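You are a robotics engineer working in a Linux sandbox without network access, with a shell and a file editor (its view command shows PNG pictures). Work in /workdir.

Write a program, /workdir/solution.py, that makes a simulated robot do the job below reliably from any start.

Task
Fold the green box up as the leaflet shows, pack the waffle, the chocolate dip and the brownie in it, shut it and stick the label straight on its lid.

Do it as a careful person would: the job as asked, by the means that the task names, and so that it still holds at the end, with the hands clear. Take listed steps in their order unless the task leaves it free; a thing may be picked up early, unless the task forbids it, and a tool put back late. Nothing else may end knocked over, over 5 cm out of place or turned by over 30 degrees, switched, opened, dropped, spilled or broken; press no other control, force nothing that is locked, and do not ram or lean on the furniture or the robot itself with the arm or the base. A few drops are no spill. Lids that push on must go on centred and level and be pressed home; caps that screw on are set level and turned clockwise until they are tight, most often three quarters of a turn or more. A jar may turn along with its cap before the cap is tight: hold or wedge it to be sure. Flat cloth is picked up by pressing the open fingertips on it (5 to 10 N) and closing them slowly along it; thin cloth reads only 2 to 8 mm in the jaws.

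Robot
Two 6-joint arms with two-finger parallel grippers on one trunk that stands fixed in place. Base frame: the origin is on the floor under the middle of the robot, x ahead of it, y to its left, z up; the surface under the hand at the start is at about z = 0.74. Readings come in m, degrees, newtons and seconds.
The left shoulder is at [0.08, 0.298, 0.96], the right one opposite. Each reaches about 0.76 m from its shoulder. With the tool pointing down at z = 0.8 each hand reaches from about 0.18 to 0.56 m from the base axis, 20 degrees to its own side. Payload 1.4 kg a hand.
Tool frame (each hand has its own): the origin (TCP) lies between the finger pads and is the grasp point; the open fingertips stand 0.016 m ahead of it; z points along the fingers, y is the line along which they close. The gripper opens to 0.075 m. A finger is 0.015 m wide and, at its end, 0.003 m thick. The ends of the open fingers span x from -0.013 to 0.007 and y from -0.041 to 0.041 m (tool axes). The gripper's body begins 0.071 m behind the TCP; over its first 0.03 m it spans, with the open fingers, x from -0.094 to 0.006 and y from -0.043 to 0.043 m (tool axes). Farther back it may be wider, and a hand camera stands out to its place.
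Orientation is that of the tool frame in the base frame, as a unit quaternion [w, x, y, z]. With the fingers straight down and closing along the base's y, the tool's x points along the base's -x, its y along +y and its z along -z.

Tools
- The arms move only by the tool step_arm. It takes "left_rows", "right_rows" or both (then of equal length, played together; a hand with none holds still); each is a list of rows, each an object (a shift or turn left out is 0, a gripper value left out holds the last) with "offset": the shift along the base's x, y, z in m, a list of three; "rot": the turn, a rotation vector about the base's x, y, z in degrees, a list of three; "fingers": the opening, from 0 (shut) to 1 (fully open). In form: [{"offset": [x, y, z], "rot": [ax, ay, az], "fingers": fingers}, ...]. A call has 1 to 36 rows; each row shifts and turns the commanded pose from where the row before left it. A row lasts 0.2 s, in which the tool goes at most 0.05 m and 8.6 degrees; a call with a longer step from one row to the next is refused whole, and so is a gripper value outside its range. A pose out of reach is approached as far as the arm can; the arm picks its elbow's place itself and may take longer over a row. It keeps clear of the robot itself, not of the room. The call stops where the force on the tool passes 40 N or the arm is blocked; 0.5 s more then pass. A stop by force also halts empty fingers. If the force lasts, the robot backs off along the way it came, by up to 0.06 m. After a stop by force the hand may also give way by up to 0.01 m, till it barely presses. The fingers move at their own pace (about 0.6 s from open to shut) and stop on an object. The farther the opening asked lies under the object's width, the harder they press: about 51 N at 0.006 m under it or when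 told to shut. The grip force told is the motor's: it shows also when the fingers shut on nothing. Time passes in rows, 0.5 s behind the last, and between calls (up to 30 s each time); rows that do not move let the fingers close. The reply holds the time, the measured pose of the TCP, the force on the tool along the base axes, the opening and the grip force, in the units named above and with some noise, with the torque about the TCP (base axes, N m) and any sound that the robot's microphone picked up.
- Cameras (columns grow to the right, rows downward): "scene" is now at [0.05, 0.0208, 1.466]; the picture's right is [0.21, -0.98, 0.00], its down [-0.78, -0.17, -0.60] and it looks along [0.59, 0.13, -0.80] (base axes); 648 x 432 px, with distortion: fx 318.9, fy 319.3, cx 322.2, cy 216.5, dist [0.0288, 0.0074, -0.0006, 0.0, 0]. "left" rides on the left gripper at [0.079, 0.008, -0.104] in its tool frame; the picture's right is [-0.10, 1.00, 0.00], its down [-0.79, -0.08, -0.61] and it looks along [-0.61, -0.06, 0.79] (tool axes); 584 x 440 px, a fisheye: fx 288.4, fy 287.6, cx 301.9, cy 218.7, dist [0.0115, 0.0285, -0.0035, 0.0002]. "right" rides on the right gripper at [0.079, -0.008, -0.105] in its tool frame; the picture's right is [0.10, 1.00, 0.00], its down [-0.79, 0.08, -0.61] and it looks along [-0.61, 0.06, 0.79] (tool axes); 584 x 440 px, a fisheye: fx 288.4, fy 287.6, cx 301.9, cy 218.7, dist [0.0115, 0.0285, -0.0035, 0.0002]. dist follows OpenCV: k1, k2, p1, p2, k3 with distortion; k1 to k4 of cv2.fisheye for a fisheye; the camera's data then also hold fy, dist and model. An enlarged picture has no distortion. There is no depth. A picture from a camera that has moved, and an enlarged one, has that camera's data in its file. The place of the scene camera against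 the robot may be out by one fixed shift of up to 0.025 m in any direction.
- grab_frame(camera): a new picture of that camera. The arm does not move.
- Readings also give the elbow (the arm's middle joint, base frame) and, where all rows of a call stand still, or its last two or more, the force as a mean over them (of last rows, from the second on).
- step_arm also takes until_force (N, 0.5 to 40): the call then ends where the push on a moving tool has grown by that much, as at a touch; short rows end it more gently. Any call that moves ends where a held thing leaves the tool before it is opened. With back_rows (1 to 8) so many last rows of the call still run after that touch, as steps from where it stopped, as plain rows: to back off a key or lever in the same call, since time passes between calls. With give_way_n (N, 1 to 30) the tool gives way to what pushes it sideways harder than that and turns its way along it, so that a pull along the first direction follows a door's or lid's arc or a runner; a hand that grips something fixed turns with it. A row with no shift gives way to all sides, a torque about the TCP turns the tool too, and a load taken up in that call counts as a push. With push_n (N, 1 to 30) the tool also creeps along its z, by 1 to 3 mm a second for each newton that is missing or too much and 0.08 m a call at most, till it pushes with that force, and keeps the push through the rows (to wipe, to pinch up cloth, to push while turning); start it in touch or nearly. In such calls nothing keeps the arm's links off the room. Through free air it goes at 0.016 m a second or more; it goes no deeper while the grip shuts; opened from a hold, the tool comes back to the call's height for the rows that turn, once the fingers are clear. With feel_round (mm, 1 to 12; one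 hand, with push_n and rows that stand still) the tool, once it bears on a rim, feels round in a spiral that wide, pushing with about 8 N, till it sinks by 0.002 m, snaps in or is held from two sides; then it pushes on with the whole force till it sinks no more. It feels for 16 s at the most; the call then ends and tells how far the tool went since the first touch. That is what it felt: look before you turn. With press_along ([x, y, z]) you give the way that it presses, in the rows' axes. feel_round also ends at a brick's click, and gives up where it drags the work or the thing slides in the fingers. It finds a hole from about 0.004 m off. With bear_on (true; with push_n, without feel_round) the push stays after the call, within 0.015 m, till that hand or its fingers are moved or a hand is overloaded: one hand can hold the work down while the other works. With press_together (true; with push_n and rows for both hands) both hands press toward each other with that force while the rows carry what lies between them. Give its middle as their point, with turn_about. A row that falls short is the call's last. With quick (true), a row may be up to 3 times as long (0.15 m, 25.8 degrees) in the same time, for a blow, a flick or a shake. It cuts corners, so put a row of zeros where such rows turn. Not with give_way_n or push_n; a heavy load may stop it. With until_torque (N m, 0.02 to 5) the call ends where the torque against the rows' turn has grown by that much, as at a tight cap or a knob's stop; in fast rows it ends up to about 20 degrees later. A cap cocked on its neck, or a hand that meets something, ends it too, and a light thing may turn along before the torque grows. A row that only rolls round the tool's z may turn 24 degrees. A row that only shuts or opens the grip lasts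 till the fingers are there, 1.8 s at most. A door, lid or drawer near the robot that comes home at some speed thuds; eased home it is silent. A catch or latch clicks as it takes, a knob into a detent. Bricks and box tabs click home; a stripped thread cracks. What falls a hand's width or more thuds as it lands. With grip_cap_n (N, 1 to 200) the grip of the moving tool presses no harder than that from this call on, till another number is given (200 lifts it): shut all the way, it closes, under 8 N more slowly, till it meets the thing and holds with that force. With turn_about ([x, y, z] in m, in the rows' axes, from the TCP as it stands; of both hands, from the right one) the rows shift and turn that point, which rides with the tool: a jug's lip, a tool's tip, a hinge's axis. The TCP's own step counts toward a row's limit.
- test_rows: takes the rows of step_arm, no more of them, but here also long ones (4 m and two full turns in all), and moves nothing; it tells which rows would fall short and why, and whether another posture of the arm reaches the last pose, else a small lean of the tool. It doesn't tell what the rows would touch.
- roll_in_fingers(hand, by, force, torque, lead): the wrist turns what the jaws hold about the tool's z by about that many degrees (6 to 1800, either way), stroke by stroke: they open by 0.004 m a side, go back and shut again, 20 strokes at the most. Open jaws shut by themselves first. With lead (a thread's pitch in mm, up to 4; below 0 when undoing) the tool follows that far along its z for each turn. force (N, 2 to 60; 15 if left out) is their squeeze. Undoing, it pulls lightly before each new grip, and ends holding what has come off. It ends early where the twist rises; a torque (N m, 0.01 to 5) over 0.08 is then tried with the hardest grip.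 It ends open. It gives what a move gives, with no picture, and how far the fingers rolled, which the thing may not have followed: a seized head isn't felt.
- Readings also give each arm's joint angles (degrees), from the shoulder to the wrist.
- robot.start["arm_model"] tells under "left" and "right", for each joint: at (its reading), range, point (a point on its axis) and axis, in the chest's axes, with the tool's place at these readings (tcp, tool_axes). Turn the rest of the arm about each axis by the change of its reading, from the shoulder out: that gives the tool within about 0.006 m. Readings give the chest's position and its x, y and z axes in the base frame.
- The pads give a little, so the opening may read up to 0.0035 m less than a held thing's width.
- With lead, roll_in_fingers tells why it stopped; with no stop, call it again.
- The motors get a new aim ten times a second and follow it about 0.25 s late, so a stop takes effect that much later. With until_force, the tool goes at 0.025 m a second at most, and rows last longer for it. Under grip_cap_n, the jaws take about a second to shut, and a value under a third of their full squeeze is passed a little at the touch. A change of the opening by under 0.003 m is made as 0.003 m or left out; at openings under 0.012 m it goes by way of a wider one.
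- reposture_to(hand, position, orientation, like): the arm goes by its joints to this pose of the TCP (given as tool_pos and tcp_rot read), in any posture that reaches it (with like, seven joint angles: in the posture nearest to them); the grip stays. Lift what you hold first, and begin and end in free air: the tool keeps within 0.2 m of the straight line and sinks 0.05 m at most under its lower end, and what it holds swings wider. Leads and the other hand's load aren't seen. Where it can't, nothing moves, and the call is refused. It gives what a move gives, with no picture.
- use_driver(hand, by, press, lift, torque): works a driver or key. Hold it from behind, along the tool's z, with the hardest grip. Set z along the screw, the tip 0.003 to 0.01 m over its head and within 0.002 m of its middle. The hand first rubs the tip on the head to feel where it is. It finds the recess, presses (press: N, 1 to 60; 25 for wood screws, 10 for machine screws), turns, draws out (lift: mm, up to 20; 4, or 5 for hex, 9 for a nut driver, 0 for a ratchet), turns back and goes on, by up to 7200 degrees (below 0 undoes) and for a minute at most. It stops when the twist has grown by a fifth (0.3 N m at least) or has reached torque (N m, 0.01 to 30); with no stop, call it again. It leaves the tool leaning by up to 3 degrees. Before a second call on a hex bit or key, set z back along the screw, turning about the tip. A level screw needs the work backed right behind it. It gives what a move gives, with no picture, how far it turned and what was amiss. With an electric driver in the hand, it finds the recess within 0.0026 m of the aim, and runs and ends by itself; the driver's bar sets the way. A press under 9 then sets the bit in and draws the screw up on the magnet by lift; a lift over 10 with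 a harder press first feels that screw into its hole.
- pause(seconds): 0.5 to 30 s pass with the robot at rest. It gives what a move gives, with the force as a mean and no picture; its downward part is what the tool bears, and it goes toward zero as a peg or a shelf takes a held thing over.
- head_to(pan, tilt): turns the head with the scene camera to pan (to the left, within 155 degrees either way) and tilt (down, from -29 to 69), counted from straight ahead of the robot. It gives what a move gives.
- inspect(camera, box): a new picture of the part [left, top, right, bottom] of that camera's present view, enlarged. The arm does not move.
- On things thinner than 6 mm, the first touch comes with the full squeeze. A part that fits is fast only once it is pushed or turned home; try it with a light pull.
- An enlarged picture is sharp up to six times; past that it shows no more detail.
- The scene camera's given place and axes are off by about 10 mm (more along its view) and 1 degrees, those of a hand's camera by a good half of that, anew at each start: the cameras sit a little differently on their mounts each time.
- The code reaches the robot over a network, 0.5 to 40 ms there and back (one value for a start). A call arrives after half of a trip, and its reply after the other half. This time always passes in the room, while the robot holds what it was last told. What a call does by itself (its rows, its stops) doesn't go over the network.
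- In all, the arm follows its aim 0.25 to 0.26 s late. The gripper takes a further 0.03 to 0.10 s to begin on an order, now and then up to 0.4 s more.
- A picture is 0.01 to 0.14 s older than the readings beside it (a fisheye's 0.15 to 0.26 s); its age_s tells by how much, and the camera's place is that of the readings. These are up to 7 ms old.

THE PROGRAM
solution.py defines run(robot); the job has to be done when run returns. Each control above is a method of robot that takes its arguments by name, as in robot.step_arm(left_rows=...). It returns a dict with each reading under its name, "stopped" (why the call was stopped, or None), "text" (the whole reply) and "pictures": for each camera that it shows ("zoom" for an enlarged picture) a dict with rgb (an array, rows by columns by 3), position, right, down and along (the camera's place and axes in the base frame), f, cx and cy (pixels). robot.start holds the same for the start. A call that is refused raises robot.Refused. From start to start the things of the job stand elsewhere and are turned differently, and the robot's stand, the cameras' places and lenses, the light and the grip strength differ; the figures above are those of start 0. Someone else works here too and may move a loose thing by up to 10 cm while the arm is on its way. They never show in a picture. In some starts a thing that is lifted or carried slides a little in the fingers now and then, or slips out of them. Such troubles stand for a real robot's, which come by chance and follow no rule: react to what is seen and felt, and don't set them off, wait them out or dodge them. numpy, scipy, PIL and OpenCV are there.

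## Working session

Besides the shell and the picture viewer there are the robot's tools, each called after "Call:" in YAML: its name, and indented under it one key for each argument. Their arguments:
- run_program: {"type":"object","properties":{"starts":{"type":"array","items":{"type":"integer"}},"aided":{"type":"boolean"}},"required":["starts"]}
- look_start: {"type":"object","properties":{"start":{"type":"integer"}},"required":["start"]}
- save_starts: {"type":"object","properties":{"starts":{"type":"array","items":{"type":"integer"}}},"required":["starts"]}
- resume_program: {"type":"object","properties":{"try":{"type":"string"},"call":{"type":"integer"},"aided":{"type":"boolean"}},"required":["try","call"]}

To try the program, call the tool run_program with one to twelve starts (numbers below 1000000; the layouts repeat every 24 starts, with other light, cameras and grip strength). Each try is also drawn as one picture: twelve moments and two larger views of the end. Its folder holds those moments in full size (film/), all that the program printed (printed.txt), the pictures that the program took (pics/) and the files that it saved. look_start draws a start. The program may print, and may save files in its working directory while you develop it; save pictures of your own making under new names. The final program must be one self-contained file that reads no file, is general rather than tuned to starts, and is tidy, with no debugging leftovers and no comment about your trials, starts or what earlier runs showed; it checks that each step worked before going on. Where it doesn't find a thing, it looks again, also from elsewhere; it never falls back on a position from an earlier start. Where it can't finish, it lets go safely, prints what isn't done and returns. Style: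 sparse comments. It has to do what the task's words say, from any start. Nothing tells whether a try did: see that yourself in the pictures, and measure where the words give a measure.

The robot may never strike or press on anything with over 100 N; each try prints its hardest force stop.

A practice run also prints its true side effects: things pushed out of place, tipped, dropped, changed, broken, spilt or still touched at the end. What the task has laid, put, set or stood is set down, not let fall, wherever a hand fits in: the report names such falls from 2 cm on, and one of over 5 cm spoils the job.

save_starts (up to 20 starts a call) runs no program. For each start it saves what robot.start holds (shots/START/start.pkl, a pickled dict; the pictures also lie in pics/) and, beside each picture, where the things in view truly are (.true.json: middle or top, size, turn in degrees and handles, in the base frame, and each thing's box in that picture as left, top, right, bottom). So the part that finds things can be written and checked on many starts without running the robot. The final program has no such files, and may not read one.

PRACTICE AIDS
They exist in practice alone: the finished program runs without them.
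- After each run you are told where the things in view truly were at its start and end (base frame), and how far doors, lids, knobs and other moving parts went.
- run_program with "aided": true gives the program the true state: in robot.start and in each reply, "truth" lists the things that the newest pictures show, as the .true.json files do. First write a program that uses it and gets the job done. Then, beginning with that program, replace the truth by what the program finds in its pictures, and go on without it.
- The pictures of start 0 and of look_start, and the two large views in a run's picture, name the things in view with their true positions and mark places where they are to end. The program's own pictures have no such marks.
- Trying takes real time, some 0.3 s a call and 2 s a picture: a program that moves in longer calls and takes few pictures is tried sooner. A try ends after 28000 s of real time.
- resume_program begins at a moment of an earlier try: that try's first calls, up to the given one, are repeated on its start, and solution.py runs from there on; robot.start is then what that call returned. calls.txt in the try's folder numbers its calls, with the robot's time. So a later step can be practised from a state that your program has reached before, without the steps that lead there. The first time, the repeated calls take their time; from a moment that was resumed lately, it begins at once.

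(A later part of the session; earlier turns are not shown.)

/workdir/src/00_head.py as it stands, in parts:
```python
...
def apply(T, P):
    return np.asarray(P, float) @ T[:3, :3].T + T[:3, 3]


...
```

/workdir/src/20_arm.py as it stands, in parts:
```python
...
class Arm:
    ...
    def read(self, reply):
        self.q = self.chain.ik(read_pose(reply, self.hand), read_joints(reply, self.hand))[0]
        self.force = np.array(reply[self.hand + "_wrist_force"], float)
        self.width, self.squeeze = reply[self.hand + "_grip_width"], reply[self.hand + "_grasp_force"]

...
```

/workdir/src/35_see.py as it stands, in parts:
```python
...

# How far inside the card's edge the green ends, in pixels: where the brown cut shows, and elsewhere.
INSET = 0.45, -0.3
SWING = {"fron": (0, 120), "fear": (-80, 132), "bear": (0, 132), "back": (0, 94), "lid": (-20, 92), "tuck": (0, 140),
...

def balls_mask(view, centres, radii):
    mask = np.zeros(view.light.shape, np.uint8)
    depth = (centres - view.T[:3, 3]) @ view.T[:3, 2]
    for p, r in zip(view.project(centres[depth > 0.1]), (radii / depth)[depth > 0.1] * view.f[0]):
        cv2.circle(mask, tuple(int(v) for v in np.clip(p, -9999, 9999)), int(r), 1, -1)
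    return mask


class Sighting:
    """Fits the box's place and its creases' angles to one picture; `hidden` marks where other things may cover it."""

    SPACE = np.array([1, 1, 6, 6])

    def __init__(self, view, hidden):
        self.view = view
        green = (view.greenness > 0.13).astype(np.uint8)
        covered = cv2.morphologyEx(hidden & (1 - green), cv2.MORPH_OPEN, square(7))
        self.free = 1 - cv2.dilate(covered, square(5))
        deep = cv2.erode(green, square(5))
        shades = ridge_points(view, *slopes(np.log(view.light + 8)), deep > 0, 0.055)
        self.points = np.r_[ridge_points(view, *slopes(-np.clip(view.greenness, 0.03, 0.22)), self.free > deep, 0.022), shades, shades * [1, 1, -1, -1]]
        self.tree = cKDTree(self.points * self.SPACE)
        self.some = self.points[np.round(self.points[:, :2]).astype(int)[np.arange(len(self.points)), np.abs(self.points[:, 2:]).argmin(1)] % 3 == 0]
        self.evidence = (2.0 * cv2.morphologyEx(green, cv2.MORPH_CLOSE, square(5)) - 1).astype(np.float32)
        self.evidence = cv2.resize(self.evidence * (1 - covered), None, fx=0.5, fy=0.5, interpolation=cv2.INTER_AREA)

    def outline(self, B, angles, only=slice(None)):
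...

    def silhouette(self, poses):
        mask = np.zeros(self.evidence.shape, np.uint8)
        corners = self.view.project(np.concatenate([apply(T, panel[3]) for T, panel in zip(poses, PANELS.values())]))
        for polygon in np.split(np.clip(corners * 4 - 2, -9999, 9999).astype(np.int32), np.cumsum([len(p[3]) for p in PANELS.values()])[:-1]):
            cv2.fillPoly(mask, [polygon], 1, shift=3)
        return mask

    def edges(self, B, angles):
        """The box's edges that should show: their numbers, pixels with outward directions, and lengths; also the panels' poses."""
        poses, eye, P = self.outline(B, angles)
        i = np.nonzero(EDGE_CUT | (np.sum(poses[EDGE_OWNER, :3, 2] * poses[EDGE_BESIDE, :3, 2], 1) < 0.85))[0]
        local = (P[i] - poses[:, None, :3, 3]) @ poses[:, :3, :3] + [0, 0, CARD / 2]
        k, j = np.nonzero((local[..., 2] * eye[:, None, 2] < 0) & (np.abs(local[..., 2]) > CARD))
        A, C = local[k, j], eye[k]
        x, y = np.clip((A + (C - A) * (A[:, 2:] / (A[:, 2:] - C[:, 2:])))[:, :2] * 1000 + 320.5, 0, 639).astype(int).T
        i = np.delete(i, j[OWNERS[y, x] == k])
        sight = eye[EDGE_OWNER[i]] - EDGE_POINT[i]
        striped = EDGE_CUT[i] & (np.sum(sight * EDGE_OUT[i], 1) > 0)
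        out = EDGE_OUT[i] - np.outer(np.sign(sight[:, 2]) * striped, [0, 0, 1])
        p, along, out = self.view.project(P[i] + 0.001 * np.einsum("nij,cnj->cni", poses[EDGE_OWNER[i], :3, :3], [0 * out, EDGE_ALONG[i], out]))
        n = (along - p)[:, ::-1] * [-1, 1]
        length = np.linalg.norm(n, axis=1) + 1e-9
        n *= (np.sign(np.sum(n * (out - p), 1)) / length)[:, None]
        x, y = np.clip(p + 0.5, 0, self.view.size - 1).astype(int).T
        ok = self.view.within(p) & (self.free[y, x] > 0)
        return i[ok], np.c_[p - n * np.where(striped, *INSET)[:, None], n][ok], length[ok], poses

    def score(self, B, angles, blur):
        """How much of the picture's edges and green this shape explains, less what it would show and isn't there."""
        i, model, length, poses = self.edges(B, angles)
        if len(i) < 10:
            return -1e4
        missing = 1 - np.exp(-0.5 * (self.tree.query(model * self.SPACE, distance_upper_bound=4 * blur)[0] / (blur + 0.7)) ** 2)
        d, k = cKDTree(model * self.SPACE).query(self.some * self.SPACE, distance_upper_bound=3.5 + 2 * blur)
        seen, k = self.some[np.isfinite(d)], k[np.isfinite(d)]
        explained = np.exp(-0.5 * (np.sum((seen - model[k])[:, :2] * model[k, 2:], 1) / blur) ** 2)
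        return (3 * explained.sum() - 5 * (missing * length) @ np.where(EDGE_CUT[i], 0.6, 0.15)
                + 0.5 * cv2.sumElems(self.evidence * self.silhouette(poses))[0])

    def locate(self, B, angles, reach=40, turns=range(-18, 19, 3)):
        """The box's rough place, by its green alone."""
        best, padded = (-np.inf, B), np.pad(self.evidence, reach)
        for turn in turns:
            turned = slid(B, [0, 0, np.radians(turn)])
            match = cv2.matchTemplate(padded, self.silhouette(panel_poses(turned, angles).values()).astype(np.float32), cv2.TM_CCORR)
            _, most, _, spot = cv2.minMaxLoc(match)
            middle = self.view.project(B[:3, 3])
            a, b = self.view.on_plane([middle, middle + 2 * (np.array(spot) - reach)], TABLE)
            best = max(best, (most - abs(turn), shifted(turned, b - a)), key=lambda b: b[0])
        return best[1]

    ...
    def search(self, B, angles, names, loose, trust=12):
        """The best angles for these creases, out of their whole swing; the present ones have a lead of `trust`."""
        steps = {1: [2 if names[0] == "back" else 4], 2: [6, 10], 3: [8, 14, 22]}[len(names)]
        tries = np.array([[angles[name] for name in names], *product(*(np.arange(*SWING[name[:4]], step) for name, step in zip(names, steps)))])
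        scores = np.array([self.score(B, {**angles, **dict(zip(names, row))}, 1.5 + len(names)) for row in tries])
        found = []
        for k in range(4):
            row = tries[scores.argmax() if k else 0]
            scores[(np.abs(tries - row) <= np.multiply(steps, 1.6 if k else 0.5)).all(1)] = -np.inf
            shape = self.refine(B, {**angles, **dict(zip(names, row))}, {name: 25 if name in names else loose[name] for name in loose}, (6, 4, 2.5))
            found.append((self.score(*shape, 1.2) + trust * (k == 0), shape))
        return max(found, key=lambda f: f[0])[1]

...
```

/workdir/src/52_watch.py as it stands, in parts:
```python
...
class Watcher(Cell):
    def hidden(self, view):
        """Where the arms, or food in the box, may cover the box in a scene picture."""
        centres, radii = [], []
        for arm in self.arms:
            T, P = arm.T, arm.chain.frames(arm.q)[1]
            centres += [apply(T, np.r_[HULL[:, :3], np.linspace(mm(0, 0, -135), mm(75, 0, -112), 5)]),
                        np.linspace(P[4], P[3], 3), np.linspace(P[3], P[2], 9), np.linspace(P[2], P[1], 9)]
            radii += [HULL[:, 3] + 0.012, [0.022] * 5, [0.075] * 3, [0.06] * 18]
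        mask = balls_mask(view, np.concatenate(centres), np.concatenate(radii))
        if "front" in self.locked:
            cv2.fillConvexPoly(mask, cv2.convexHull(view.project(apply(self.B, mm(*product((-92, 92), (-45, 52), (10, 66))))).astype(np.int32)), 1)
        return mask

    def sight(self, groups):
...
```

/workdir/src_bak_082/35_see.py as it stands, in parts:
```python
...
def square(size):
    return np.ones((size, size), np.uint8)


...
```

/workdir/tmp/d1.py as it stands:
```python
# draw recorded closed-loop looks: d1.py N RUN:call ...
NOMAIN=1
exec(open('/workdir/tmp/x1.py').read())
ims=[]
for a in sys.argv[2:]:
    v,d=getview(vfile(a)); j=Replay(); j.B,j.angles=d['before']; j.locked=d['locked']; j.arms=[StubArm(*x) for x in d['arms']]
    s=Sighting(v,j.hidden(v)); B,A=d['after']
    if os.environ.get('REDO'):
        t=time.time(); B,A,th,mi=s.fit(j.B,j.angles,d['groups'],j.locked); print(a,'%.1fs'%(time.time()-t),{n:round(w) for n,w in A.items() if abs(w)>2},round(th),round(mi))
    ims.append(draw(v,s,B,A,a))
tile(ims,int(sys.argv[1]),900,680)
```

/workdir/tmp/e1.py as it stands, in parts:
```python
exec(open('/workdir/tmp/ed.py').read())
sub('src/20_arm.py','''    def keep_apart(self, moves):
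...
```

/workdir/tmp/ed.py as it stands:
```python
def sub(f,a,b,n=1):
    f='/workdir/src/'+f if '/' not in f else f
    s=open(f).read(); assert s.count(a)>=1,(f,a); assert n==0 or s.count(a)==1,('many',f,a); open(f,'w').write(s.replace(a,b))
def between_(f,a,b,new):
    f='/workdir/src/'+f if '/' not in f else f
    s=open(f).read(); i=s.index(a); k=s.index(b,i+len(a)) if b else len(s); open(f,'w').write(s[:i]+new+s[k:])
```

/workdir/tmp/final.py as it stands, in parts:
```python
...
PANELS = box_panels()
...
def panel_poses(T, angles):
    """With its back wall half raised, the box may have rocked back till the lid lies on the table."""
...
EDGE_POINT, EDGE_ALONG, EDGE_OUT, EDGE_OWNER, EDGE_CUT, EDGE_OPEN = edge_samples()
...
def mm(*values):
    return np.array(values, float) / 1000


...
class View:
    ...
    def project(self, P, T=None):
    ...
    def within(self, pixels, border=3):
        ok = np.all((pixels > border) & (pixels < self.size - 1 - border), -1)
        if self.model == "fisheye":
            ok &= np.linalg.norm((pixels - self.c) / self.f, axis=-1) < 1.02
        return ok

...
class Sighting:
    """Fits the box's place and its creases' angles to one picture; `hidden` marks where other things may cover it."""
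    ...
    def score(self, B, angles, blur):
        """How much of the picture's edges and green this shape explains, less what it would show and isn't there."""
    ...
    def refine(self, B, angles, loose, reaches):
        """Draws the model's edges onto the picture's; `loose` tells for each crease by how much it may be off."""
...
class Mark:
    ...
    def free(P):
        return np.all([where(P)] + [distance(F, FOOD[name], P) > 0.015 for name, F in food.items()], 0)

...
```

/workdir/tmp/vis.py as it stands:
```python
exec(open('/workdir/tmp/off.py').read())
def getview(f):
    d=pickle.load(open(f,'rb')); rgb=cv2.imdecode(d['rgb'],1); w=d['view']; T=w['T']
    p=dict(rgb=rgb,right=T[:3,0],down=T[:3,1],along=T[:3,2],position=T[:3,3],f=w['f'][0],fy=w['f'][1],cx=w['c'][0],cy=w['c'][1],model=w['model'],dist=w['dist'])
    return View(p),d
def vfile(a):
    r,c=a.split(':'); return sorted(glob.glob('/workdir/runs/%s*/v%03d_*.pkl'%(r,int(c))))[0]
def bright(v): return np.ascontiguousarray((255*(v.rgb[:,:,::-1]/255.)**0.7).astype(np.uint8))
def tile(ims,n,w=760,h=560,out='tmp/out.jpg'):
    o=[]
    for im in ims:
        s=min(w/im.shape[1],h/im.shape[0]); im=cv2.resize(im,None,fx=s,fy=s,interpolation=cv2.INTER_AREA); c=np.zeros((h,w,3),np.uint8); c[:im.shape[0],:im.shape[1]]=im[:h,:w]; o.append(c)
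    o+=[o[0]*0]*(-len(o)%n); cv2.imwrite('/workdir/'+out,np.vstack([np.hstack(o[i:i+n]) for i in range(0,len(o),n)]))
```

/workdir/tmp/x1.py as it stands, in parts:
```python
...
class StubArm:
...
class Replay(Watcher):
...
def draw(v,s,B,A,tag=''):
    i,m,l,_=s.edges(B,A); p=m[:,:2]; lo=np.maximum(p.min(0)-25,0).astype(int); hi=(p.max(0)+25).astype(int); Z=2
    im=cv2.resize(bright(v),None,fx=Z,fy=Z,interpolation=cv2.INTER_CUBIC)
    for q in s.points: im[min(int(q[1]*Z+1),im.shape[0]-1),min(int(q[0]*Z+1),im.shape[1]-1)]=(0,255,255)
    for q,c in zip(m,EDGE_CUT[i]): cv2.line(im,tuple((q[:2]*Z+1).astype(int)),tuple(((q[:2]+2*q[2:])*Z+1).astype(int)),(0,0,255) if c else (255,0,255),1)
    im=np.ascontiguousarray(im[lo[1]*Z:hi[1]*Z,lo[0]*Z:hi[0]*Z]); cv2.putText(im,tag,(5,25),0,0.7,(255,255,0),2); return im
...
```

```bash
cd /workdir && export OMP_NUM_THREADS=1 && python3 - <<'E'
exec(open('/workdir/tmp/ed.py').read())
sub('35_see.py','''        steps = {1: [2 if names[0] == "back" else 4], 2: [6, 10], 3: [8, 14, 22]}[len(names)]
''','''        steps = {"back": [2], "tuck": [1.5], "lid": [2.5, 4]}.get(names[0]) or {1: [4], 2: [6, 10], 3: [8, 14, 22]}[len(names)]
''')
E
grep -n '"lid"' src/35_see.py; grep -hE "look (lid tuck|tuck)" runs/088_start1{31,11,17}/log.txt | cut -c1-200; grep -E "\[(645|942|769|1073)\]" runs/088_start1{31,11,17}/log.txt | cut -c1-220
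```

```text
16:SWING = {"fron": (0, 120), "fear": (-80, 132), "bear": (0, 132), "back": (0, 94), "lid": (-20, 92), "tuck": (0, 140),
141:        steps = {"back": [2], "tuck": [1.5], "lid": [2.5, 4]}.get(names[0]) or {1: [4], 2: [6, 10], 3: [8, 14, 22]}[len(names)]
[645] look tuck [465, 16] -88  lid=9 tuck=51/117! wL=95/86 wR=93  573/315 
[650] look lid tuck [465, 16] -89 ERR[0, -2, -1] lid=4 tuck=69 wL=91 wR=94  880/170 
[737] look lid tuck [473, 16] -92  tuck=55 wL=90 wR=99  833/239 
[798] look lid tuck [464, 26] -88  tuck=64 wL=90/86 wR=95  849/189 
[855] look lid tuck [460, 19] -91  lid=93 tuck=114 wL=89 wR=96  434/121 
[867] look lid tuck [460, 19] -91  lid=93 tuck=102 wL=88 wR=96  417/111 
[900] look lid tuck [448, 10] -88 ERR[-2, -2, -1] tuck=48 wL=90 wR=89  741/260 
[942] look tuck [446, 15] -91  tuck=43/36 wL=91/85 wR=89  669/226 
[947] look lid tuck [446, 15] -90  lid=4 tuck=47 wL=91 wR=89  764/272 
[1007] look lid tuck [444, 18] -95  lid=6 tuck=38 wL=92 wR=88  775/387 
[1061] look lid tuck [458, 20] -98 ERR[-2, -3, -1] lid=64 tuck=110 wL=94 wR=89  529/179 
[1073] look lid tuck [459, 19] -98 ERR[-2, -2, 0] lid=65 tuck=111 wL=95 wR=89  532/174 
[1084] look lid tuck [460, 19] -98 ERR[-2, -2, 0] lid=67 tuck=123 wL=93 wR=88  516/196 
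[1096] look lid tuck [461, 19] -98 ERR[-3, -3, -1] lid=66 tuck=120 wL=93 wR=88  536/181 
[1109] look lid tuck [461, 19] -98 ERR[-2, -2, -1] lid=65 tuck=111 wL=95 wR=88  490/214 
[1121] look lid tuck [461, 19] -98 ERR[-2, -2, -1] lid=71 tuck=115 wL=96 wR=88  494/200 
[1131] look lid tuck [461, 19] -98 ERR[-3, -2, -1] lid=72 tuck=116 wL=96 wR=89  522/162 
[1143] look lid tuck [462, 18] -97 ERR[-2, -2, -1] lid=72 tuck=116 wL=97 wR=98  363/158 
[1154] look lid tuck [462, 18] -97 ERR[-2, -2, -1] lid=84 tuck=119 wL=97 wR=101  343/178 
[1165] look lid tuck [463, 19] -97 ERR[-2, -2, -1] lid=90 tuck=121 wL=98 wR=102  312/151 
[757] look tuck [456, 12] -95  lid=8 tuck=123/116 wL=92/87 wR=89/85  921/231 
[769] look lid tuck [480, 17] -94 ERR[-4, -1, 0] lid=73 tuck=22 wL=89 wR=100  356/269 BAD
[771] look lid tuck [478, 12] -131 ERR[-6, -6, -37] lid=72 tuck=85 wL=90 wR=87  79/252 BAD
[774] look lid tuck [489, 9] -133 ERR[4, -10, -39] lid=78 tuck=67 wL=90 wR=89  52/246 BAD
[776] look lid tuck [480, 17] -94 ERR[-4, -1, 0] lid=74 tuck=16 wL=90 wR=87  449/291 BAD
[778] look lid tuck [498, 9] -131 ERR[14, -9, -37] lid=83 tuck=64 wL=90 wR=88  81/242 BAD
[781] look lid tuck [493, 12] -135 ERR[8, -6, -41] lid=83 tuck=66 wL=90 wR=88  77/229 BAD
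[783] look lid tuck [481, 17] -94 ERR[-4, -1, 0] lid=85 tuck=125 wL=85 wR=135  264/307 BAD
[785] look lid tuck [491, 12] -136 ERR[7, -6, -42] lid=84 tuck=66 wL=90 wR=88  79/223 BAD
[788] look lid tuck [490, 12] -137 ERR[6, -6, -43] lid=83 tuck=68 wL=90 wR=88  75/224 BAD
runs/088_start131/log.txt:[645] look tuck [465, 16] -88  lid=9 tuck=51/117! wL=95/86 wR=93  573/315 
runs/088_start111/log.txt:[942] look tuck [446, 15] -91  tuck=43/36 wL=91/85 wR=89  669/226 
runs/088_start111/log.txt:[1073] look lid tuck [459, 19] -98 ERR[-2, -2, 0] lid=65 tuck=111 wL=95 wR=89  532/174 
runs/088_start117/log.txt:[769] look lid tuck [480, 17] -94 ERR[-4, -1, 0] lid=73 tuck=22 wL=89 wR=100  356/269 BAD
```

```bash
cd /workdir && export OMP_NUM_THREADS=1 && REDO=1 python3 tmp/d1.py 2 088_start131:645 088_start111:942 088_start117:769 088_start111:1073
```

```text
088_start131:645 4.0s {'front': 90, 'back': 90, 'lid': 9, 'tuck': 36, 'fearL': 90, 'bearL': 90, 'wingL': 95, 'outerL': 90, 'topL': 90, 'innerL': 90, 'fearR': 90, 'bearR': 90, 'wingR': 93, 'outerR': 90, 'topR': 90, 'innerR': 90} 567 284
088_start111:942 2.3s {'front': 90, 'back': 90, 'tuck': 43, 'fearL': 90, 'bearL': 90, 'wingL': 91, 'outerL': 90, 'topL': 90, 'innerL': 90, 'fearR': 90, 'bearR': 90, 'wingR': 89, 'outerR': 90, 'topR': 90, 'innerR': 90} 669 226
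088_start117:769 22.5s {'front': 90, 'back': 90, 'lid': 85, 'tuck': 125, 'fearL': 90, 'bearL': 90, 'wingL': 90, 'outerL': 90, 'topL': 90, 'innerL': 90, 'fearR': 90, 'bearR': 90, 'wingR': 135, 'outerR': 90, 'topR': 90, 'innerR': 90} 261 298
088_start111:1073 22.0s {'front': 90, 'back': 90, 'lid': 65, 'tuck': 111, 'fearL': 90, 'bearL': 90, 'wingL': 92, 'outerL': 90, 'topL': 90, 'innerL': 90, 'fearR': 90, 'bearR': 90, 'wingR': 89, 'outerR': 90, 'topR': 90, 'innerR': 90} 547 177
```

View /workdir/tmp/out.jpg

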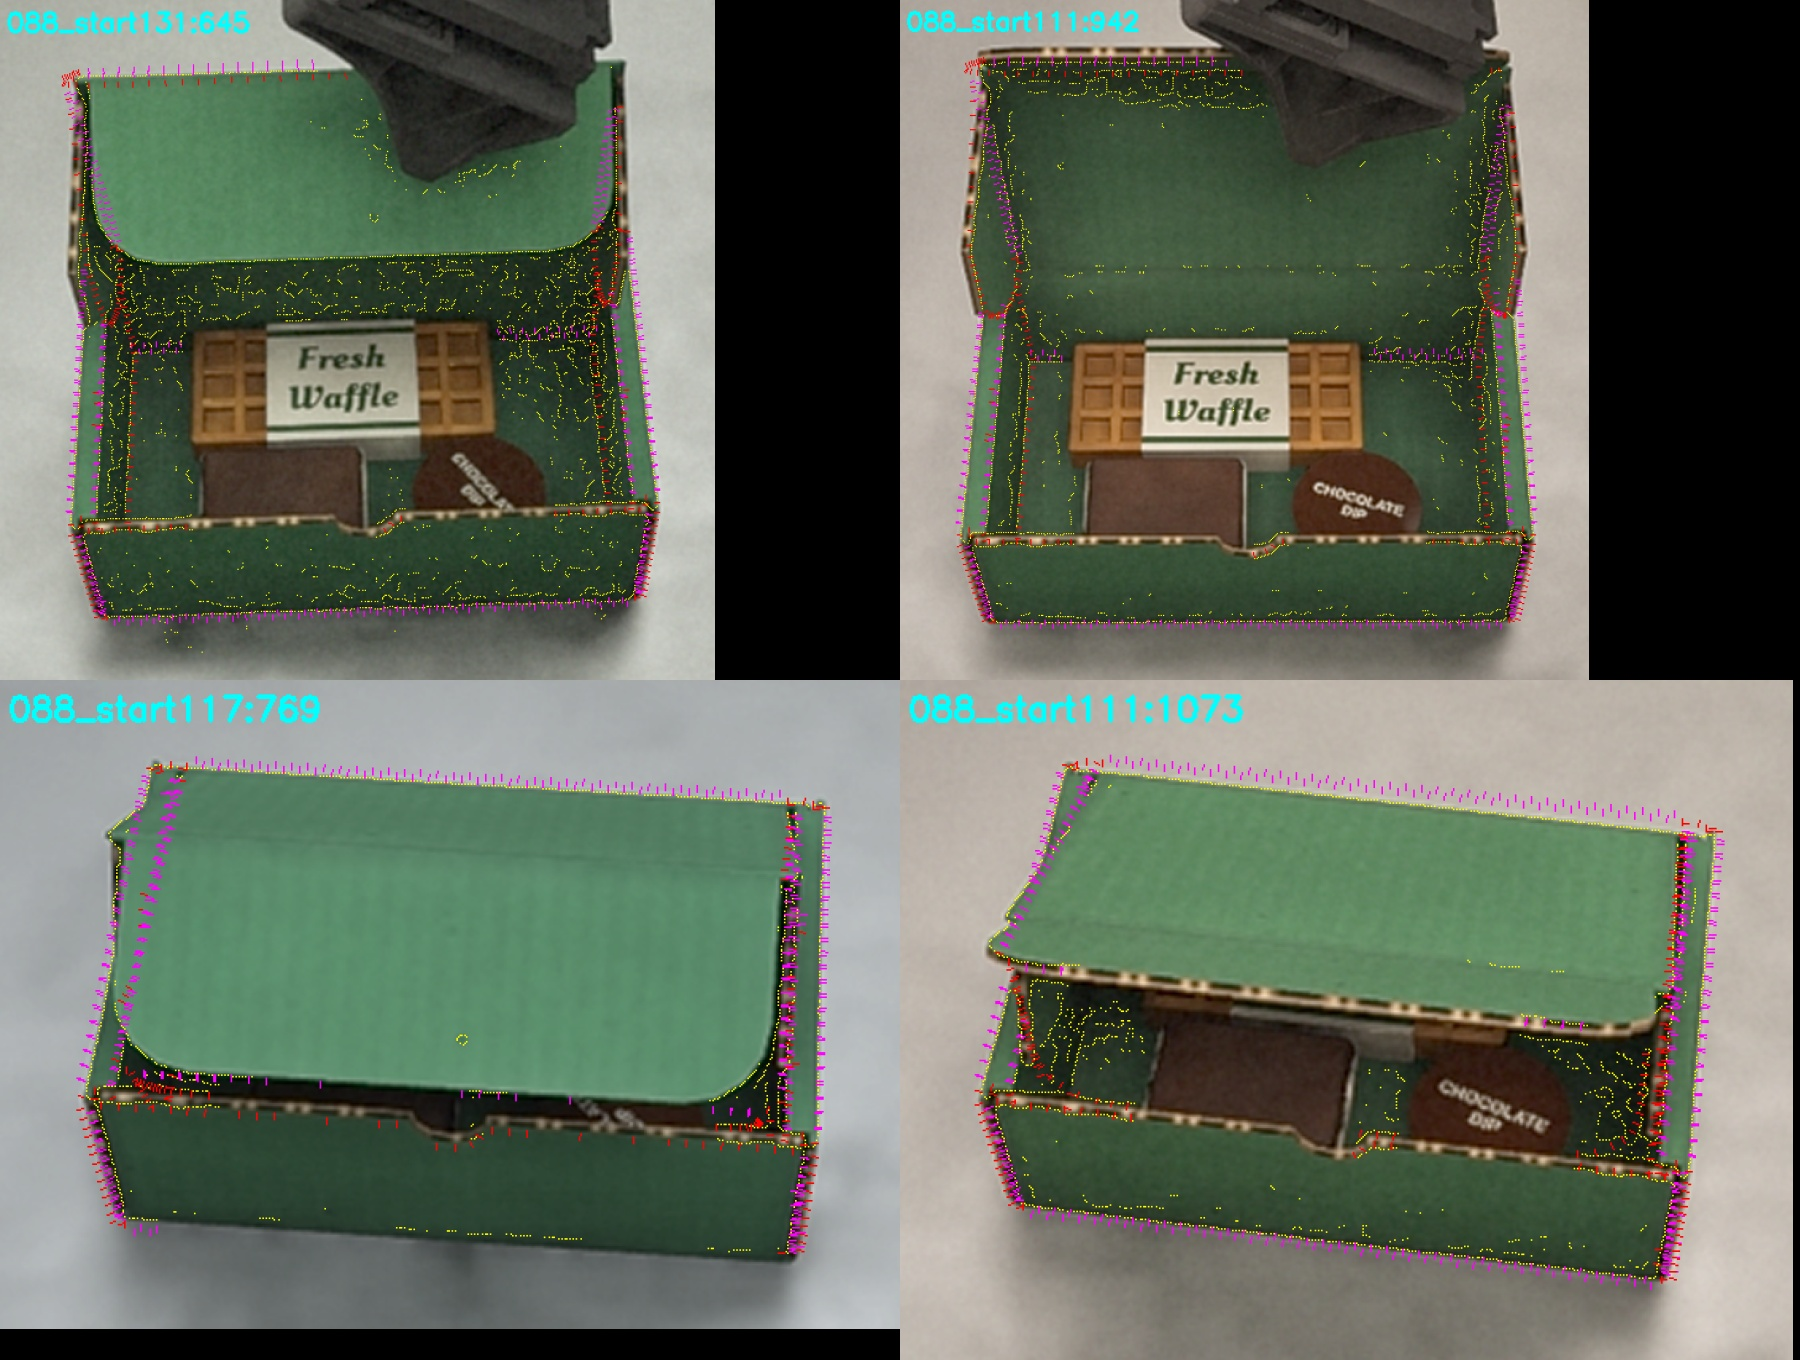

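```bash
cd /workdir && export OMP_NUM_THREADS=1 && cat > tmp/d5.py <<'E'
NOMAIN=1
exec(open('/workdir/tmp/x1.py').read())
def prep(a):
    v,d=getview(vfile(a)); j=Replay(); j.B,j.angles=d['before']; j.locked=d['locked']; j.arms=[StubArm(*x) for x in d['arms']]
    return v,d,j,Sighting(v,j.hidden(v))
v,d,j,s=prep('088_start131:645')
print({n:round(w) for n,w in j.angles.items() if n not in j.locked}, d['groups'])
B,A=s.refine(j.B,j.angles,{},(8,5,3)); print((B[:2,3]-j.B[:2,3])*1000, (d['after'][0][:2,3]-j.B[:2,3])*1000)
for lid in (j.angles['lid'],9):
  print(lid,[(t,round(s.score(B,{**A,'lid':lid,'tuck':t},2.5))) for t in range(20,140,4)])
ims=[draw(v,s,d['after'][0],{**A,'lid':9,'tuck':117},'131')]
v,d,j,s=prep('088_start117:769')
print({n:round(w) for n,w in j.angles.items() if n not in j.locked}, d['groups'])
B,A=s.refine(j.B,j.angles,{},(8,5,3)); print((B[:2,3]-j.B[:2,3])*1000, (d['after'][0][:2,3]-j.B[:2,3])*1000)
Bt=d['after'][0]
sc=sorted(((round(s.score(Bt,{**A,'lid':l,'tuck':t},3.5)),l,t) for l in range(20,92,3) for t in range(40,140,4)),reverse=True); print(sc[:12])
ims.append(draw(v,s,Bt,{**A,'lid':sc[0][1],'tuck':sc[0][2]},'117'))
tile(ims,2,900,680)
E
python3 tmp/d5.py
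```

```text
{'lid': 3, 'tuck': 0, 'wingL': 90, 'wingR': 93, 'rocked': 0} ['tuck']
[ 3.9 -1.4] [ 6.7 -1.3]
3.114567011632403 [(20, 5002), (24, 5069), (28, 5140), (32, 5177), (36, 5249), (40, 5302), (44, 5304), (48, 5301), (52, 5290), (56, 5278), (60, 5271), (64, 5280), (68, 5285), (72, 5264), (76, 5257), (80, 5280), (84, 5280), (88, 5263), (92, 5252), (96, 5245), (100, 5247), (104, 5256), (108, 5265), (112, 5266), (116, 5267), (120, 5264), (124, 5257), (128, 5250), (132, 5244), (136, 5239)]
9 [(20, 5239), (24, 5316), (28, 5426), (32, 5579), (36, 5525), (40, 5512), (44, 5510), (48, 5522), (52, 5518), (56, 5492), (60, 5486), (64, 5507), (68, 5476), (72, 5463), (76, 5450), (80, 5456), (84, 5464), (88, 5460), (92, 5468), (96, 5520), (100, 5633), (104, 5737), (108, 5793), (112, 5814), (116, 5808), (120, 5797), (124, 5801), (128, 5812), (132, 5808), (136, 5747)]
{'lid': 3, 'tuck': 0, 'wingL': 90, 'wingR': 88, 'rocked': 0} ['lid tuck']
[-0.6  2.4] [36.5  7.8]
[(4324, 83, 124), (4316, 83, 128), (4306, 83, 68), (4304, 86, 124), (4302, 83, 120), (4299, 83, 64), (4298, 80, 128), (4297, 86, 100), (4296, 86, 96), (4296, 83, 108), (4296, 83, 104), (4295, 86, 108)]
```

```bash
cd /workdir && export OMP_NUM_THREADS=1 && grep -E "^\[(75[0-9]|76[0-9])\]" runs/088_start117/log.txt | cut -c1-250; cat > tmp/d5.py <<'E'
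NOMAIN=1
exec(open('/workdir/tmp/x1.py').read())
def prep(a):
    v,d=getview(vfile(a)); j=Replay(); j.B,j.angles=d['before']; j.locked=d['locked']; j.arms=[StubArm(*x) for x in d['arms']]
    return v,d,j,Sighting(v,j.hidden(v))
v,d,j,s=prep('088_start117:769')
Bt=d['after'][0]; A=j.angles
ims=[]
for l,t in ((35,75),(45,75),(50,65),(55,60)):
    print(l,t,s.score(Bt,{**A,'lid':l,'tuck':t},3.5))
    ims.append(draw(v,s,Bt,{**A,'lid':l,'tuck':t},'%d %d'%(l,t)))
tile(ims,2,700,530)
E
python3 tmp/d5.py; grep -iE "lid|tuck" runs/088_start117/printed.txt | tail -5
```

```text
[752] clasped [-1.7  2.1 -4.9] box [0.466, 0.011, 0.741] -95 tilt 0 | B=90 lid=3 tuck=95 tL=81 wL=87 beR=90 oR=90 tR=88 iR=92 wR=85 r tip [ 22.2  41.2 177.1] err [ 2.2 -1.5 -0.6] F [ 3. -5.  2.] g1.0 w62
[753] clasped [-1.7  2.1 -4.9] box [0.466, 0.011, 0.741] -95 tilt 0 | B=90 lid=5 tuck=107 tL=81 wL=87 beR=90 oR=90 tR=88 iR=92 wR=85 r tip [ 21.6  40.8 164.2] err [ 1.6  1.2 -3.4] F [-1.  4.  2.] g0.1 w55
[754] clasped [-1.7  2.1 -4.9] box [0.466, 0.011, 0.741] -95 tilt 0 | B=90 lid=6 tuck=110 tL=81 wL=87 beR=90 oR=90 tR=88 iR=92 wR=85 r tip [ 21.4  41.6 163.8] err [ 1.4  3.3 -0.7] F [-2.  3.  3.] g1.8 w44
[755] clasped [-1.7  2.1 -4.9] box [0.466, 0.011, 0.741] -95 tilt 0 | B=91 lid=7 tuck=116 tL=81 wL=87 beR=90 oR=90 tR=88 iR=92 wR=85 r tip [ 21.5  44.7 163.7] err [1.5 3.3 1.1] F [ 2. -6.  0.] g2.6 w35
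[756] CKPT clasped call 756
[757] look tuck [456, 12] -95  lid=8 tuck=123/116 wL=92/87 wR=89/85  921/231 
[758] lid 15 box [0.466, 0.011, 0.741] -95 tilt 0 | F=90 B=91 lid=27 tuck=113 wL=87 feR=90 oR=90 tR=88 iR=92 wR=85 r tip [ 21.6  10.4 147.6] err [  1.6 -11.7  -8.6] F [-2.  2.  6.] g2.0 w34
[759] lid 30 box [0.465, 0.007, 0.741] -95 tilt 0 | F=90 lid=50 tuck=104 wL=88 feR=90 beR=90 oR=90 tR=88 iR=92 wR=88 r tip [ 25.5 -22.2 121.9] err [  5.5 -22.7 -21.1] F [-1.  2.  3.] g1.9 w34
[760] lid 45 box [0.47, 0.008, 0.741] -94 tilt 0 | F=90 lid=58 tuck=103 wL=88 feR=90 beR=90 oR=90 tR=88 iR=92 wR=88 r tip [ 24.6 -31.2 108.4] err [  4.6 -14.4 -16.3] F [ 1. -1.  3.] g1.4 w34
[761] lid 64 box [0.479, 0.011, 0.742] -93 tilt 0 | F=91 lid=59 tuck=107 wL=88 feR=90 beR=90 oR=90 tR=88 iR=92 wR=88 r tip [ 14.5 -29.  109.4] err [-5.5  1.9 13.3] F [ 0. -0.  5.] g3.1 w35
[762] roll 69 box [0.476, 0.009, 0.742] -93 tilt 0 | F=90 lid=73 tuck=71 wL=89 feR=90 beR=90 oR=90 tR=88 iR=92 wR=89 r tip [ 16.7 -47.6  87.1] err [-3.3 -5.7 -2.3] F [ 0.  1. -1.] g0.7 w41
[763] roll 72 box [0.476, 0.008, 0.742] -93 tilt 0 | F=90 lid=80 tuck=69 feL=90 feR=90 beR=90 oR=90 tR=88 iR=92 wR=89 r tip [ 24.5 -60.7  76.9] err [  4.5 -10.2 -11.3] F [-0.  1. -0.] g0.4 w46
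[764] roll 77 box [0.477, 0.008, 0.741] -93 tilt 0 | F=90 lid=83 tuck=69 feL=90 feR=90 beR=90 oR=90 tR=88 iR=92 wR=89 r tip [ 24.4 -66.2  77. ] err [  4.4  -8.5 -11.5] F [ 0. -2.  1.] g0.0 w49
[765] roll 88 box [0.477, 0.008, 0.741] -93 tilt 0 | F=90 lid=78 tuck=74 feL=90 feR=90 beR=90 oR=90 tR=88 iR=92 wR=89 r tip [ 34.2 -80.   49.7] err [ 14.2 -24.4 -23.4] F [ 1. -4.  2.] g0.0 w40
[769] look lid tuck [480, 17] -94 ERR[-4, -1, 0] lid=73 tuck=22 wL=89 wR=100  356/269 BAD
35 75 3414.7420906024927
45 75 4052.0173410786983
50 65 4255.905326654315
55 60 4113.342234604815
```

View /workdir/tmp/out.jpg

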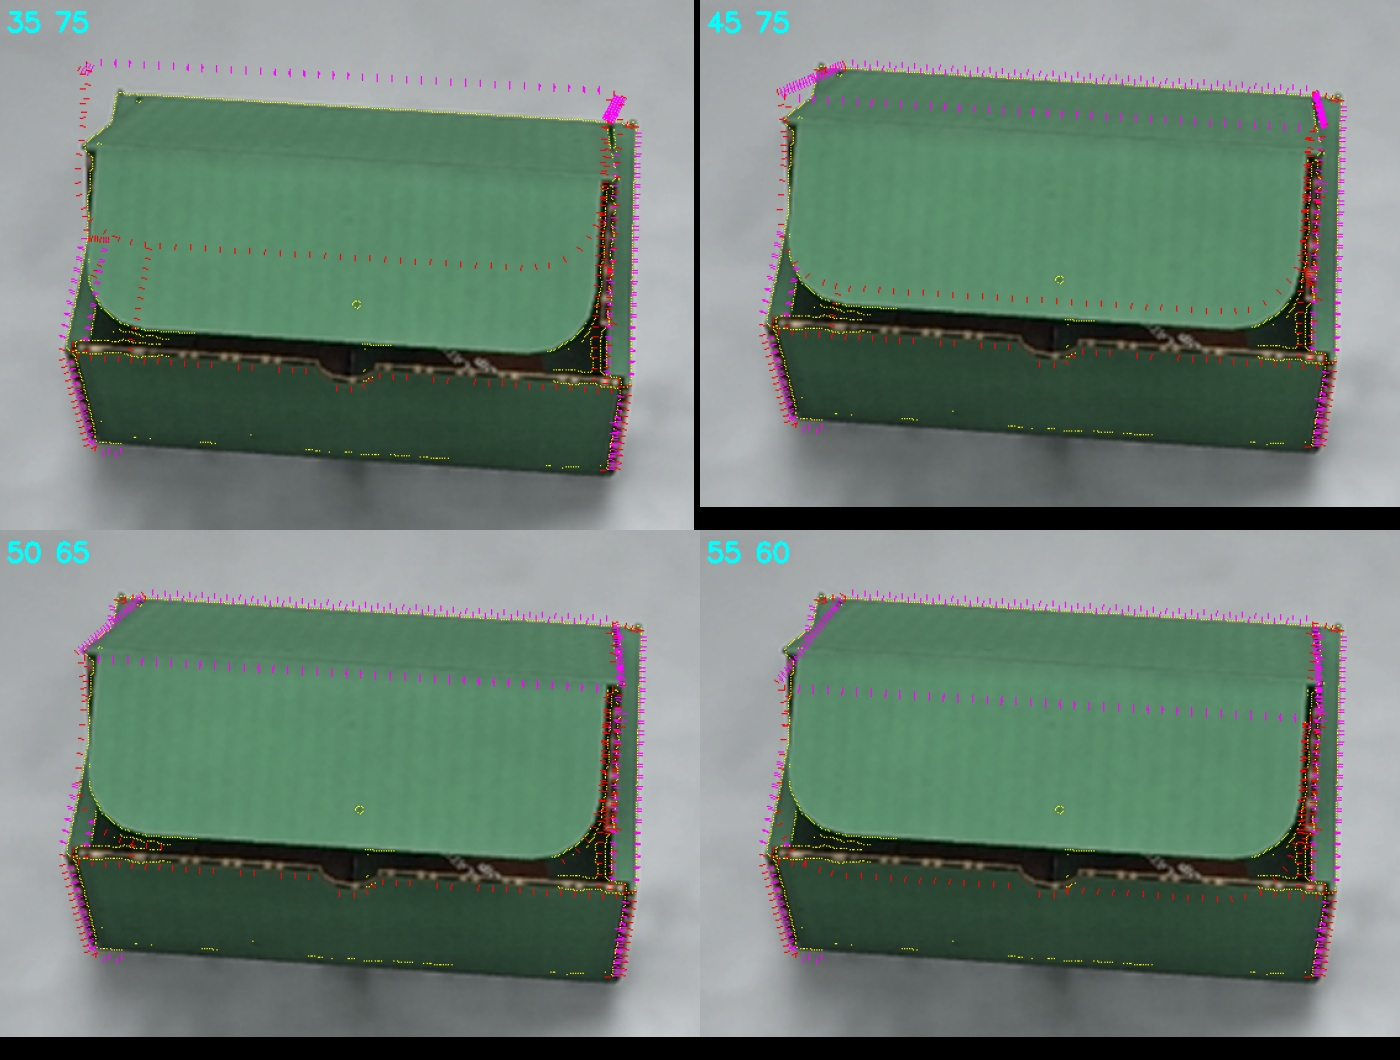

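```bash
cd /workdir && cat tmp/x1.py | cut -c1-260; grep -n "hidden(\|Sighting(" src/*.py exp/*.py | cut -c1-160
```

```text
# replay recorded looks through Watcher.sight
exec(open('/workdir/tmp/vis.py').read())
import time
class StubArm:
    def __init__(a,T,w,P): a.T,a.width,a.q=T,w,None; a.chain=a; a.P=P
    def frames(a,q): return a.T,a.P,None
class Replay(Watcher):
    def __init__(j): j.locked=set(); j.angles=dict.fromkeys(CREASES,0.0)
    def zoom(j,*a): return j.v
    def trace_sight(j,v,g,B,A,there,missing): j.last=(B,A,there,missing)
def track(run,verbose):
    j=Replay(); out=[]; fix=np.eye(4)
    for f in sorted(glob.glob('runs/%s/v*.pkl'%run)):
        v,d=getview(f)
        if not d['tag'].startswith('look'): continue
        j.v=v; j.B=d['before'][0]; j.arms=[StubArm(*a) for a in d['arms']]; At=d['angles']; Bt=d['B']; fresh={n for k,n in NAMES.items() if k in d['truth']}
        if max(At.values())<3: j.B=slid(Bt,[.002,.002,.01])
        for c in 'RL':
            if At['outer'+c]>86 and At['inner'+c]>80 and 'outer'+c not in j.locked:
                new={n for n in CREASES if UPRIGHT[n] and (n[-1]==c or len(j.locked))}; j.locked|=new; j.angles.update(dict.fromkeys(new,90.0))
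        names=[n for n in d['tag'].split()[1:] if n!='tuck' and n not in j.locked]; t=time.time()
        ok=j.sight([g for n in names for g in MOVES_WITH.get(n,[n])]); B,A,there,missing=j.last
        e=np.r_[(B[:2,3]-Bt[:2,3])*1000,wrap(yaw_of(B)-yaw_of(Bt))]
        out.append(dict(f=f,tag=d['tag'],e=e,A=A,At=At,B=B,fresh=fresh,t=time.time()-t,there=there,missing=missing,ok=ok,seen='green box' in d['truth'],locked=set(j.locked)))
        if verbose: print(os.path.basename(f)[1:4],d['tag'][5:],np.round(e,1),' '.join('%s %.0f/%.0f%s'%(n,A[n],At[n],'' if n in fresh else '?') for n in CREASES if (abs(A[n]-At[n])>2.5 and n not in j.locked) or n in d['tag']),'%.0f/%.0f'%(there,missing),'' if
    return out
def draw(v,s,B,A,tag=''):
    i,m,l,_=s.edges(B,A); p=m[:,:2]; lo=np.maximum(p.min(0)-25,0).astype(int); hi=(p.max(0)+25).astype(int); Z=2
    im=cv2.resize(bright(v),None,fx=Z,fy=Z,interpolation=cv2.INTER_CUBIC)
    for q in s.points: im[min(int(q[1]*Z+1),im.shape[0]-1),min(int(q[0]*Z+1),im.shape[1]-1)]=(0,255,255)
    for q,c in zip(m,EDGE_CUT[i]): cv2.line(im,tuple((q[:2]*Z+1).astype(int)),tuple(((q[:2]+2*q[2:])*Z+1).astype(int)),(0,0,255) if c else (255,0,255),1)
    im=np.ascontiguousarray(im[lo[1]*Z:hi[1]*Z,lo[0]*Z:hi[0]*Z]); cv2.putText(im,tag,(5,25),0,0.7,(255,255,0),2); return im
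if 'NOMAIN' not in globals():
    for r in sys.argv[1:]: pickle.dump(track(r,len(sys.argv)==2),open('tmp/track_%s.pkl'%r,'wb'))
src/52_watch.py:7:    def hidden(self, view):
src/52_watch.py:24:        B, angles, there, missing = Sighting(view, self.hidden(view)).fit(self.B, self.angles, groups, self.locked | self.flat)
src/52_watch.py:40:            self.B = Sighting(view, self.hidden(view)).locate(self.B, self.angles, 45, range(-60, 61, 5))
```

```bash
cd /workdir && export OMP_NUM_THREADS=1 && python3 - <<'E'
exec(open('/workdir/tmp/ed.py').read())
sub('35_see.py','''        steps = {"back": [2], "tuck": [1.5], "lid": [2.5, 4]}.get(names[0]) or {1: [4], 2: [6, 10], 3: [8, 14, 22]}[len(names)]
''','''        steps = {"back": [2], "lid tuck": [3, 7]}.get(" ".join(names)) or {1: [4], 2: [6, 10], 3: [8, 14, 22]}[len(names)]
''')
sub('35_see.py','''    """Fits the box's place and its creases' angles to one picture; `hidden` marks where other things may cover it."""
''','''    """Fits the box's place and its creases' angles to one picture; masks tell where the arms or food may cover it."""
''')
sub('35_see.py','''    def __init__(self, view, hidden):
''','''    def __init__(self, view, arms, food):
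''')
sub('35_see.py','''        covered = cv2.morphologyEx(hidden & (1 - green), cv2.MORPH_OPEN, square(7))
        self.free = 1 - cv2.dilate(covered, square(5))
''','''        covered, filled = (cv2.morphologyEx(mask & (1 - green), cv2.MORPH_OPEN, square(7)) for mask in (arms, food & (1 - arms)))
        self.free, self.bare = (1 - cv2.dilate(mask, square(5)) for mask in (covered, filled))
''')
sub('35_see.py','''        self.evidence = (2.0 * cv2.morphologyEx(green, cv2.MORPH_CLOSE, square(5)) - 1).astype(np.float32)
        self.evidence = cv2.resize(self.evidence * (1 - covered), None, fx=0.5, fy=0.5, interpolation=cv2.INTER_AREA)
''','''        self.evidence = halved((2.0 * cv2.morphologyEx(green, cv2.MORPH_CLOSE, square(5)) - 1) * (1 - (covered | filled)))
        self.contents = halved(filled * (view.light < 0.8 * view.grey))
''')
sub('35_see.py','''def balls_mask(''','''def halved(layer):
    return cv2.resize(layer.astype(np.float32), None, fx=0.5, fy=0.5, interpolation=cv2.INTER_AREA)


def balls_mask(''')
sub('35_see.py','''    def silhouette(self, poses):
        mask = np.zeros(self.evidence.shape, np.uint8)
        corners = self.view.project(np.concatenate([apply(T, panel[3]) for T, panel in zip(poses, PANELS.values())]))
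        for polygon in np.split(np.clip(corners * 4 - 2, -9999, 9999).astype(np.int32), np.cumsum([len(p[3]) for p in PANELS.values()])[:-1]):
            cv2.fillPoly(mask, [polygon], 1, shift=3)
        return mask
''','''    def silhouette(self, poses):
        """Masks of the whole box, and of the panels that hide the food."""
        masks = np.zeros((2, *self.evidence.shape), np.uint8)
        corners = self.view.project(np.concatenate([apply(T, panel[3]) for T, panel in zip(poses, PANELS.values())]))
        polygons = np.split(np.clip(corners * 4 - 2, -9999, 9999).astype(np.int32), np.cumsum([len(p[3]) for p in PANELS.values()])[:-1])
        for polygon, hides in zip(polygons, HIDES_FOOD):
            for mask in masks[:1 + int(hides)]:
                cv2.fillPoly(mask, [polygon], 1, shift=3)
        return masks
''')
sub('35_see.py','''        ok = self.view.within(p) & (self.free[y, x] > 0)
''','''        ok = self.view.within(p) & (self.free[y, x] > 0) & ((self.bare[y, x] > 0) | HIDES_FOOD[EDGE_OWNER[i]])
''')
sub('35_see.py','''        return (3 * explained.sum() - 5 * (missing * length) @ np.where(EDGE_CUT[i], 0.6, 0.15)
                + 0.5 * cv2.sumElems(self.evidence * self.silhouette(poses))[0])
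''','''        whole, cover = self.silhouette(poses)
        return (3 * explained.sum() - 5 * (missing * length) @ np.where(EDGE_CUT[i], 0.6, 0.15)
                + 0.5 * cv2.sumElems(self.evidence * whole - self.contents * cover)[0])
''')
sub('35_see.py','''self.silhouette(panel_poses(turned, angles).values()).astype''','''self.silhouette(panel_poses(turned, angles).values())[0].astype''')
sub('35_see.py','''
# How far inside the card's edge''','''HIDES_FOOD = np.array([name in ("front", "lid", "tuck") for name in PANELS])

# How far inside the card's edge''')
sub('52_watch.py','''        """Where the arms, or food in the box, may cover the box in a scene picture."""''','''        """Where the arms, and where food in the box, may cover the box in a scene picture."""''')
sub('52_watch.py','''        mask = balls_mask(view, np.concatenate(centres), np.concatenate(radii))
        if "front" in self.locked:
            cv2.fillConvexPoly(mask, cv2.convexHull(view.project(apply(self.B, mm(*product((-92, 92), (-45, 52), (10, 66))))).astype(np.int32)), 1)
        return mask
''','''        food = np.zeros(view.light.shape, np.uint8)
        if "front" in self.locked:
            cv2.fillConvexPoly(food, cv2.convexHull(view.project(apply(self.B, mm(*product((-92, 92), (-45, 52), (10, 66))))).astype(np.int32)), 1)
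        return balls_mask(view, np.concatenate(centres), np.concatenate(radii)), food
''')
sub('52_watch.py','Sighting(view, self.hidden(view))','Sighting(view, *self.hidden(view))',0)
E
sed -i 's/Sighting(v,j.hidden(v))/Sighting(v,*j.hidden(v))/' tmp/d1.py tmp/d5.py
sed -i "s/j.angles,d\['groups'\],j.locked)/j.angles,[g.replace('tuck','lid tuck') if g=='tuck' else g for g in d['groups']],j.locked)/; s/if abs(w)>2}/if n not in j.locked}/" tmp/d1.py
REDO=1 python3 tmp/d1.py 2 088_start131:645 088_start111:942 088_start117:769 088_start111:1073
```

```text
088_start131:645 14.5s {'lid': 9, 'tuck': 120, 'wingL': 91, 'wingR': 94, 'rocked': 0} 1013 192
088_start111:942 14.8s {'lid': 2, 'tuck': 42, 'wingL': 91, 'wingR': 89, 'rocked': 0} 805 221
088_start117:769 12.9s {'lid': 50, 'tuck': 77, 'wingL': 91, 'wingR': 92, 'rocked': 0} 832 128
088_start111:1073 13.9s {'lid': 60, 'tuck': -19, 'wingL': 91, 'wingR': 99, 'rocked': 0} 747 171
```

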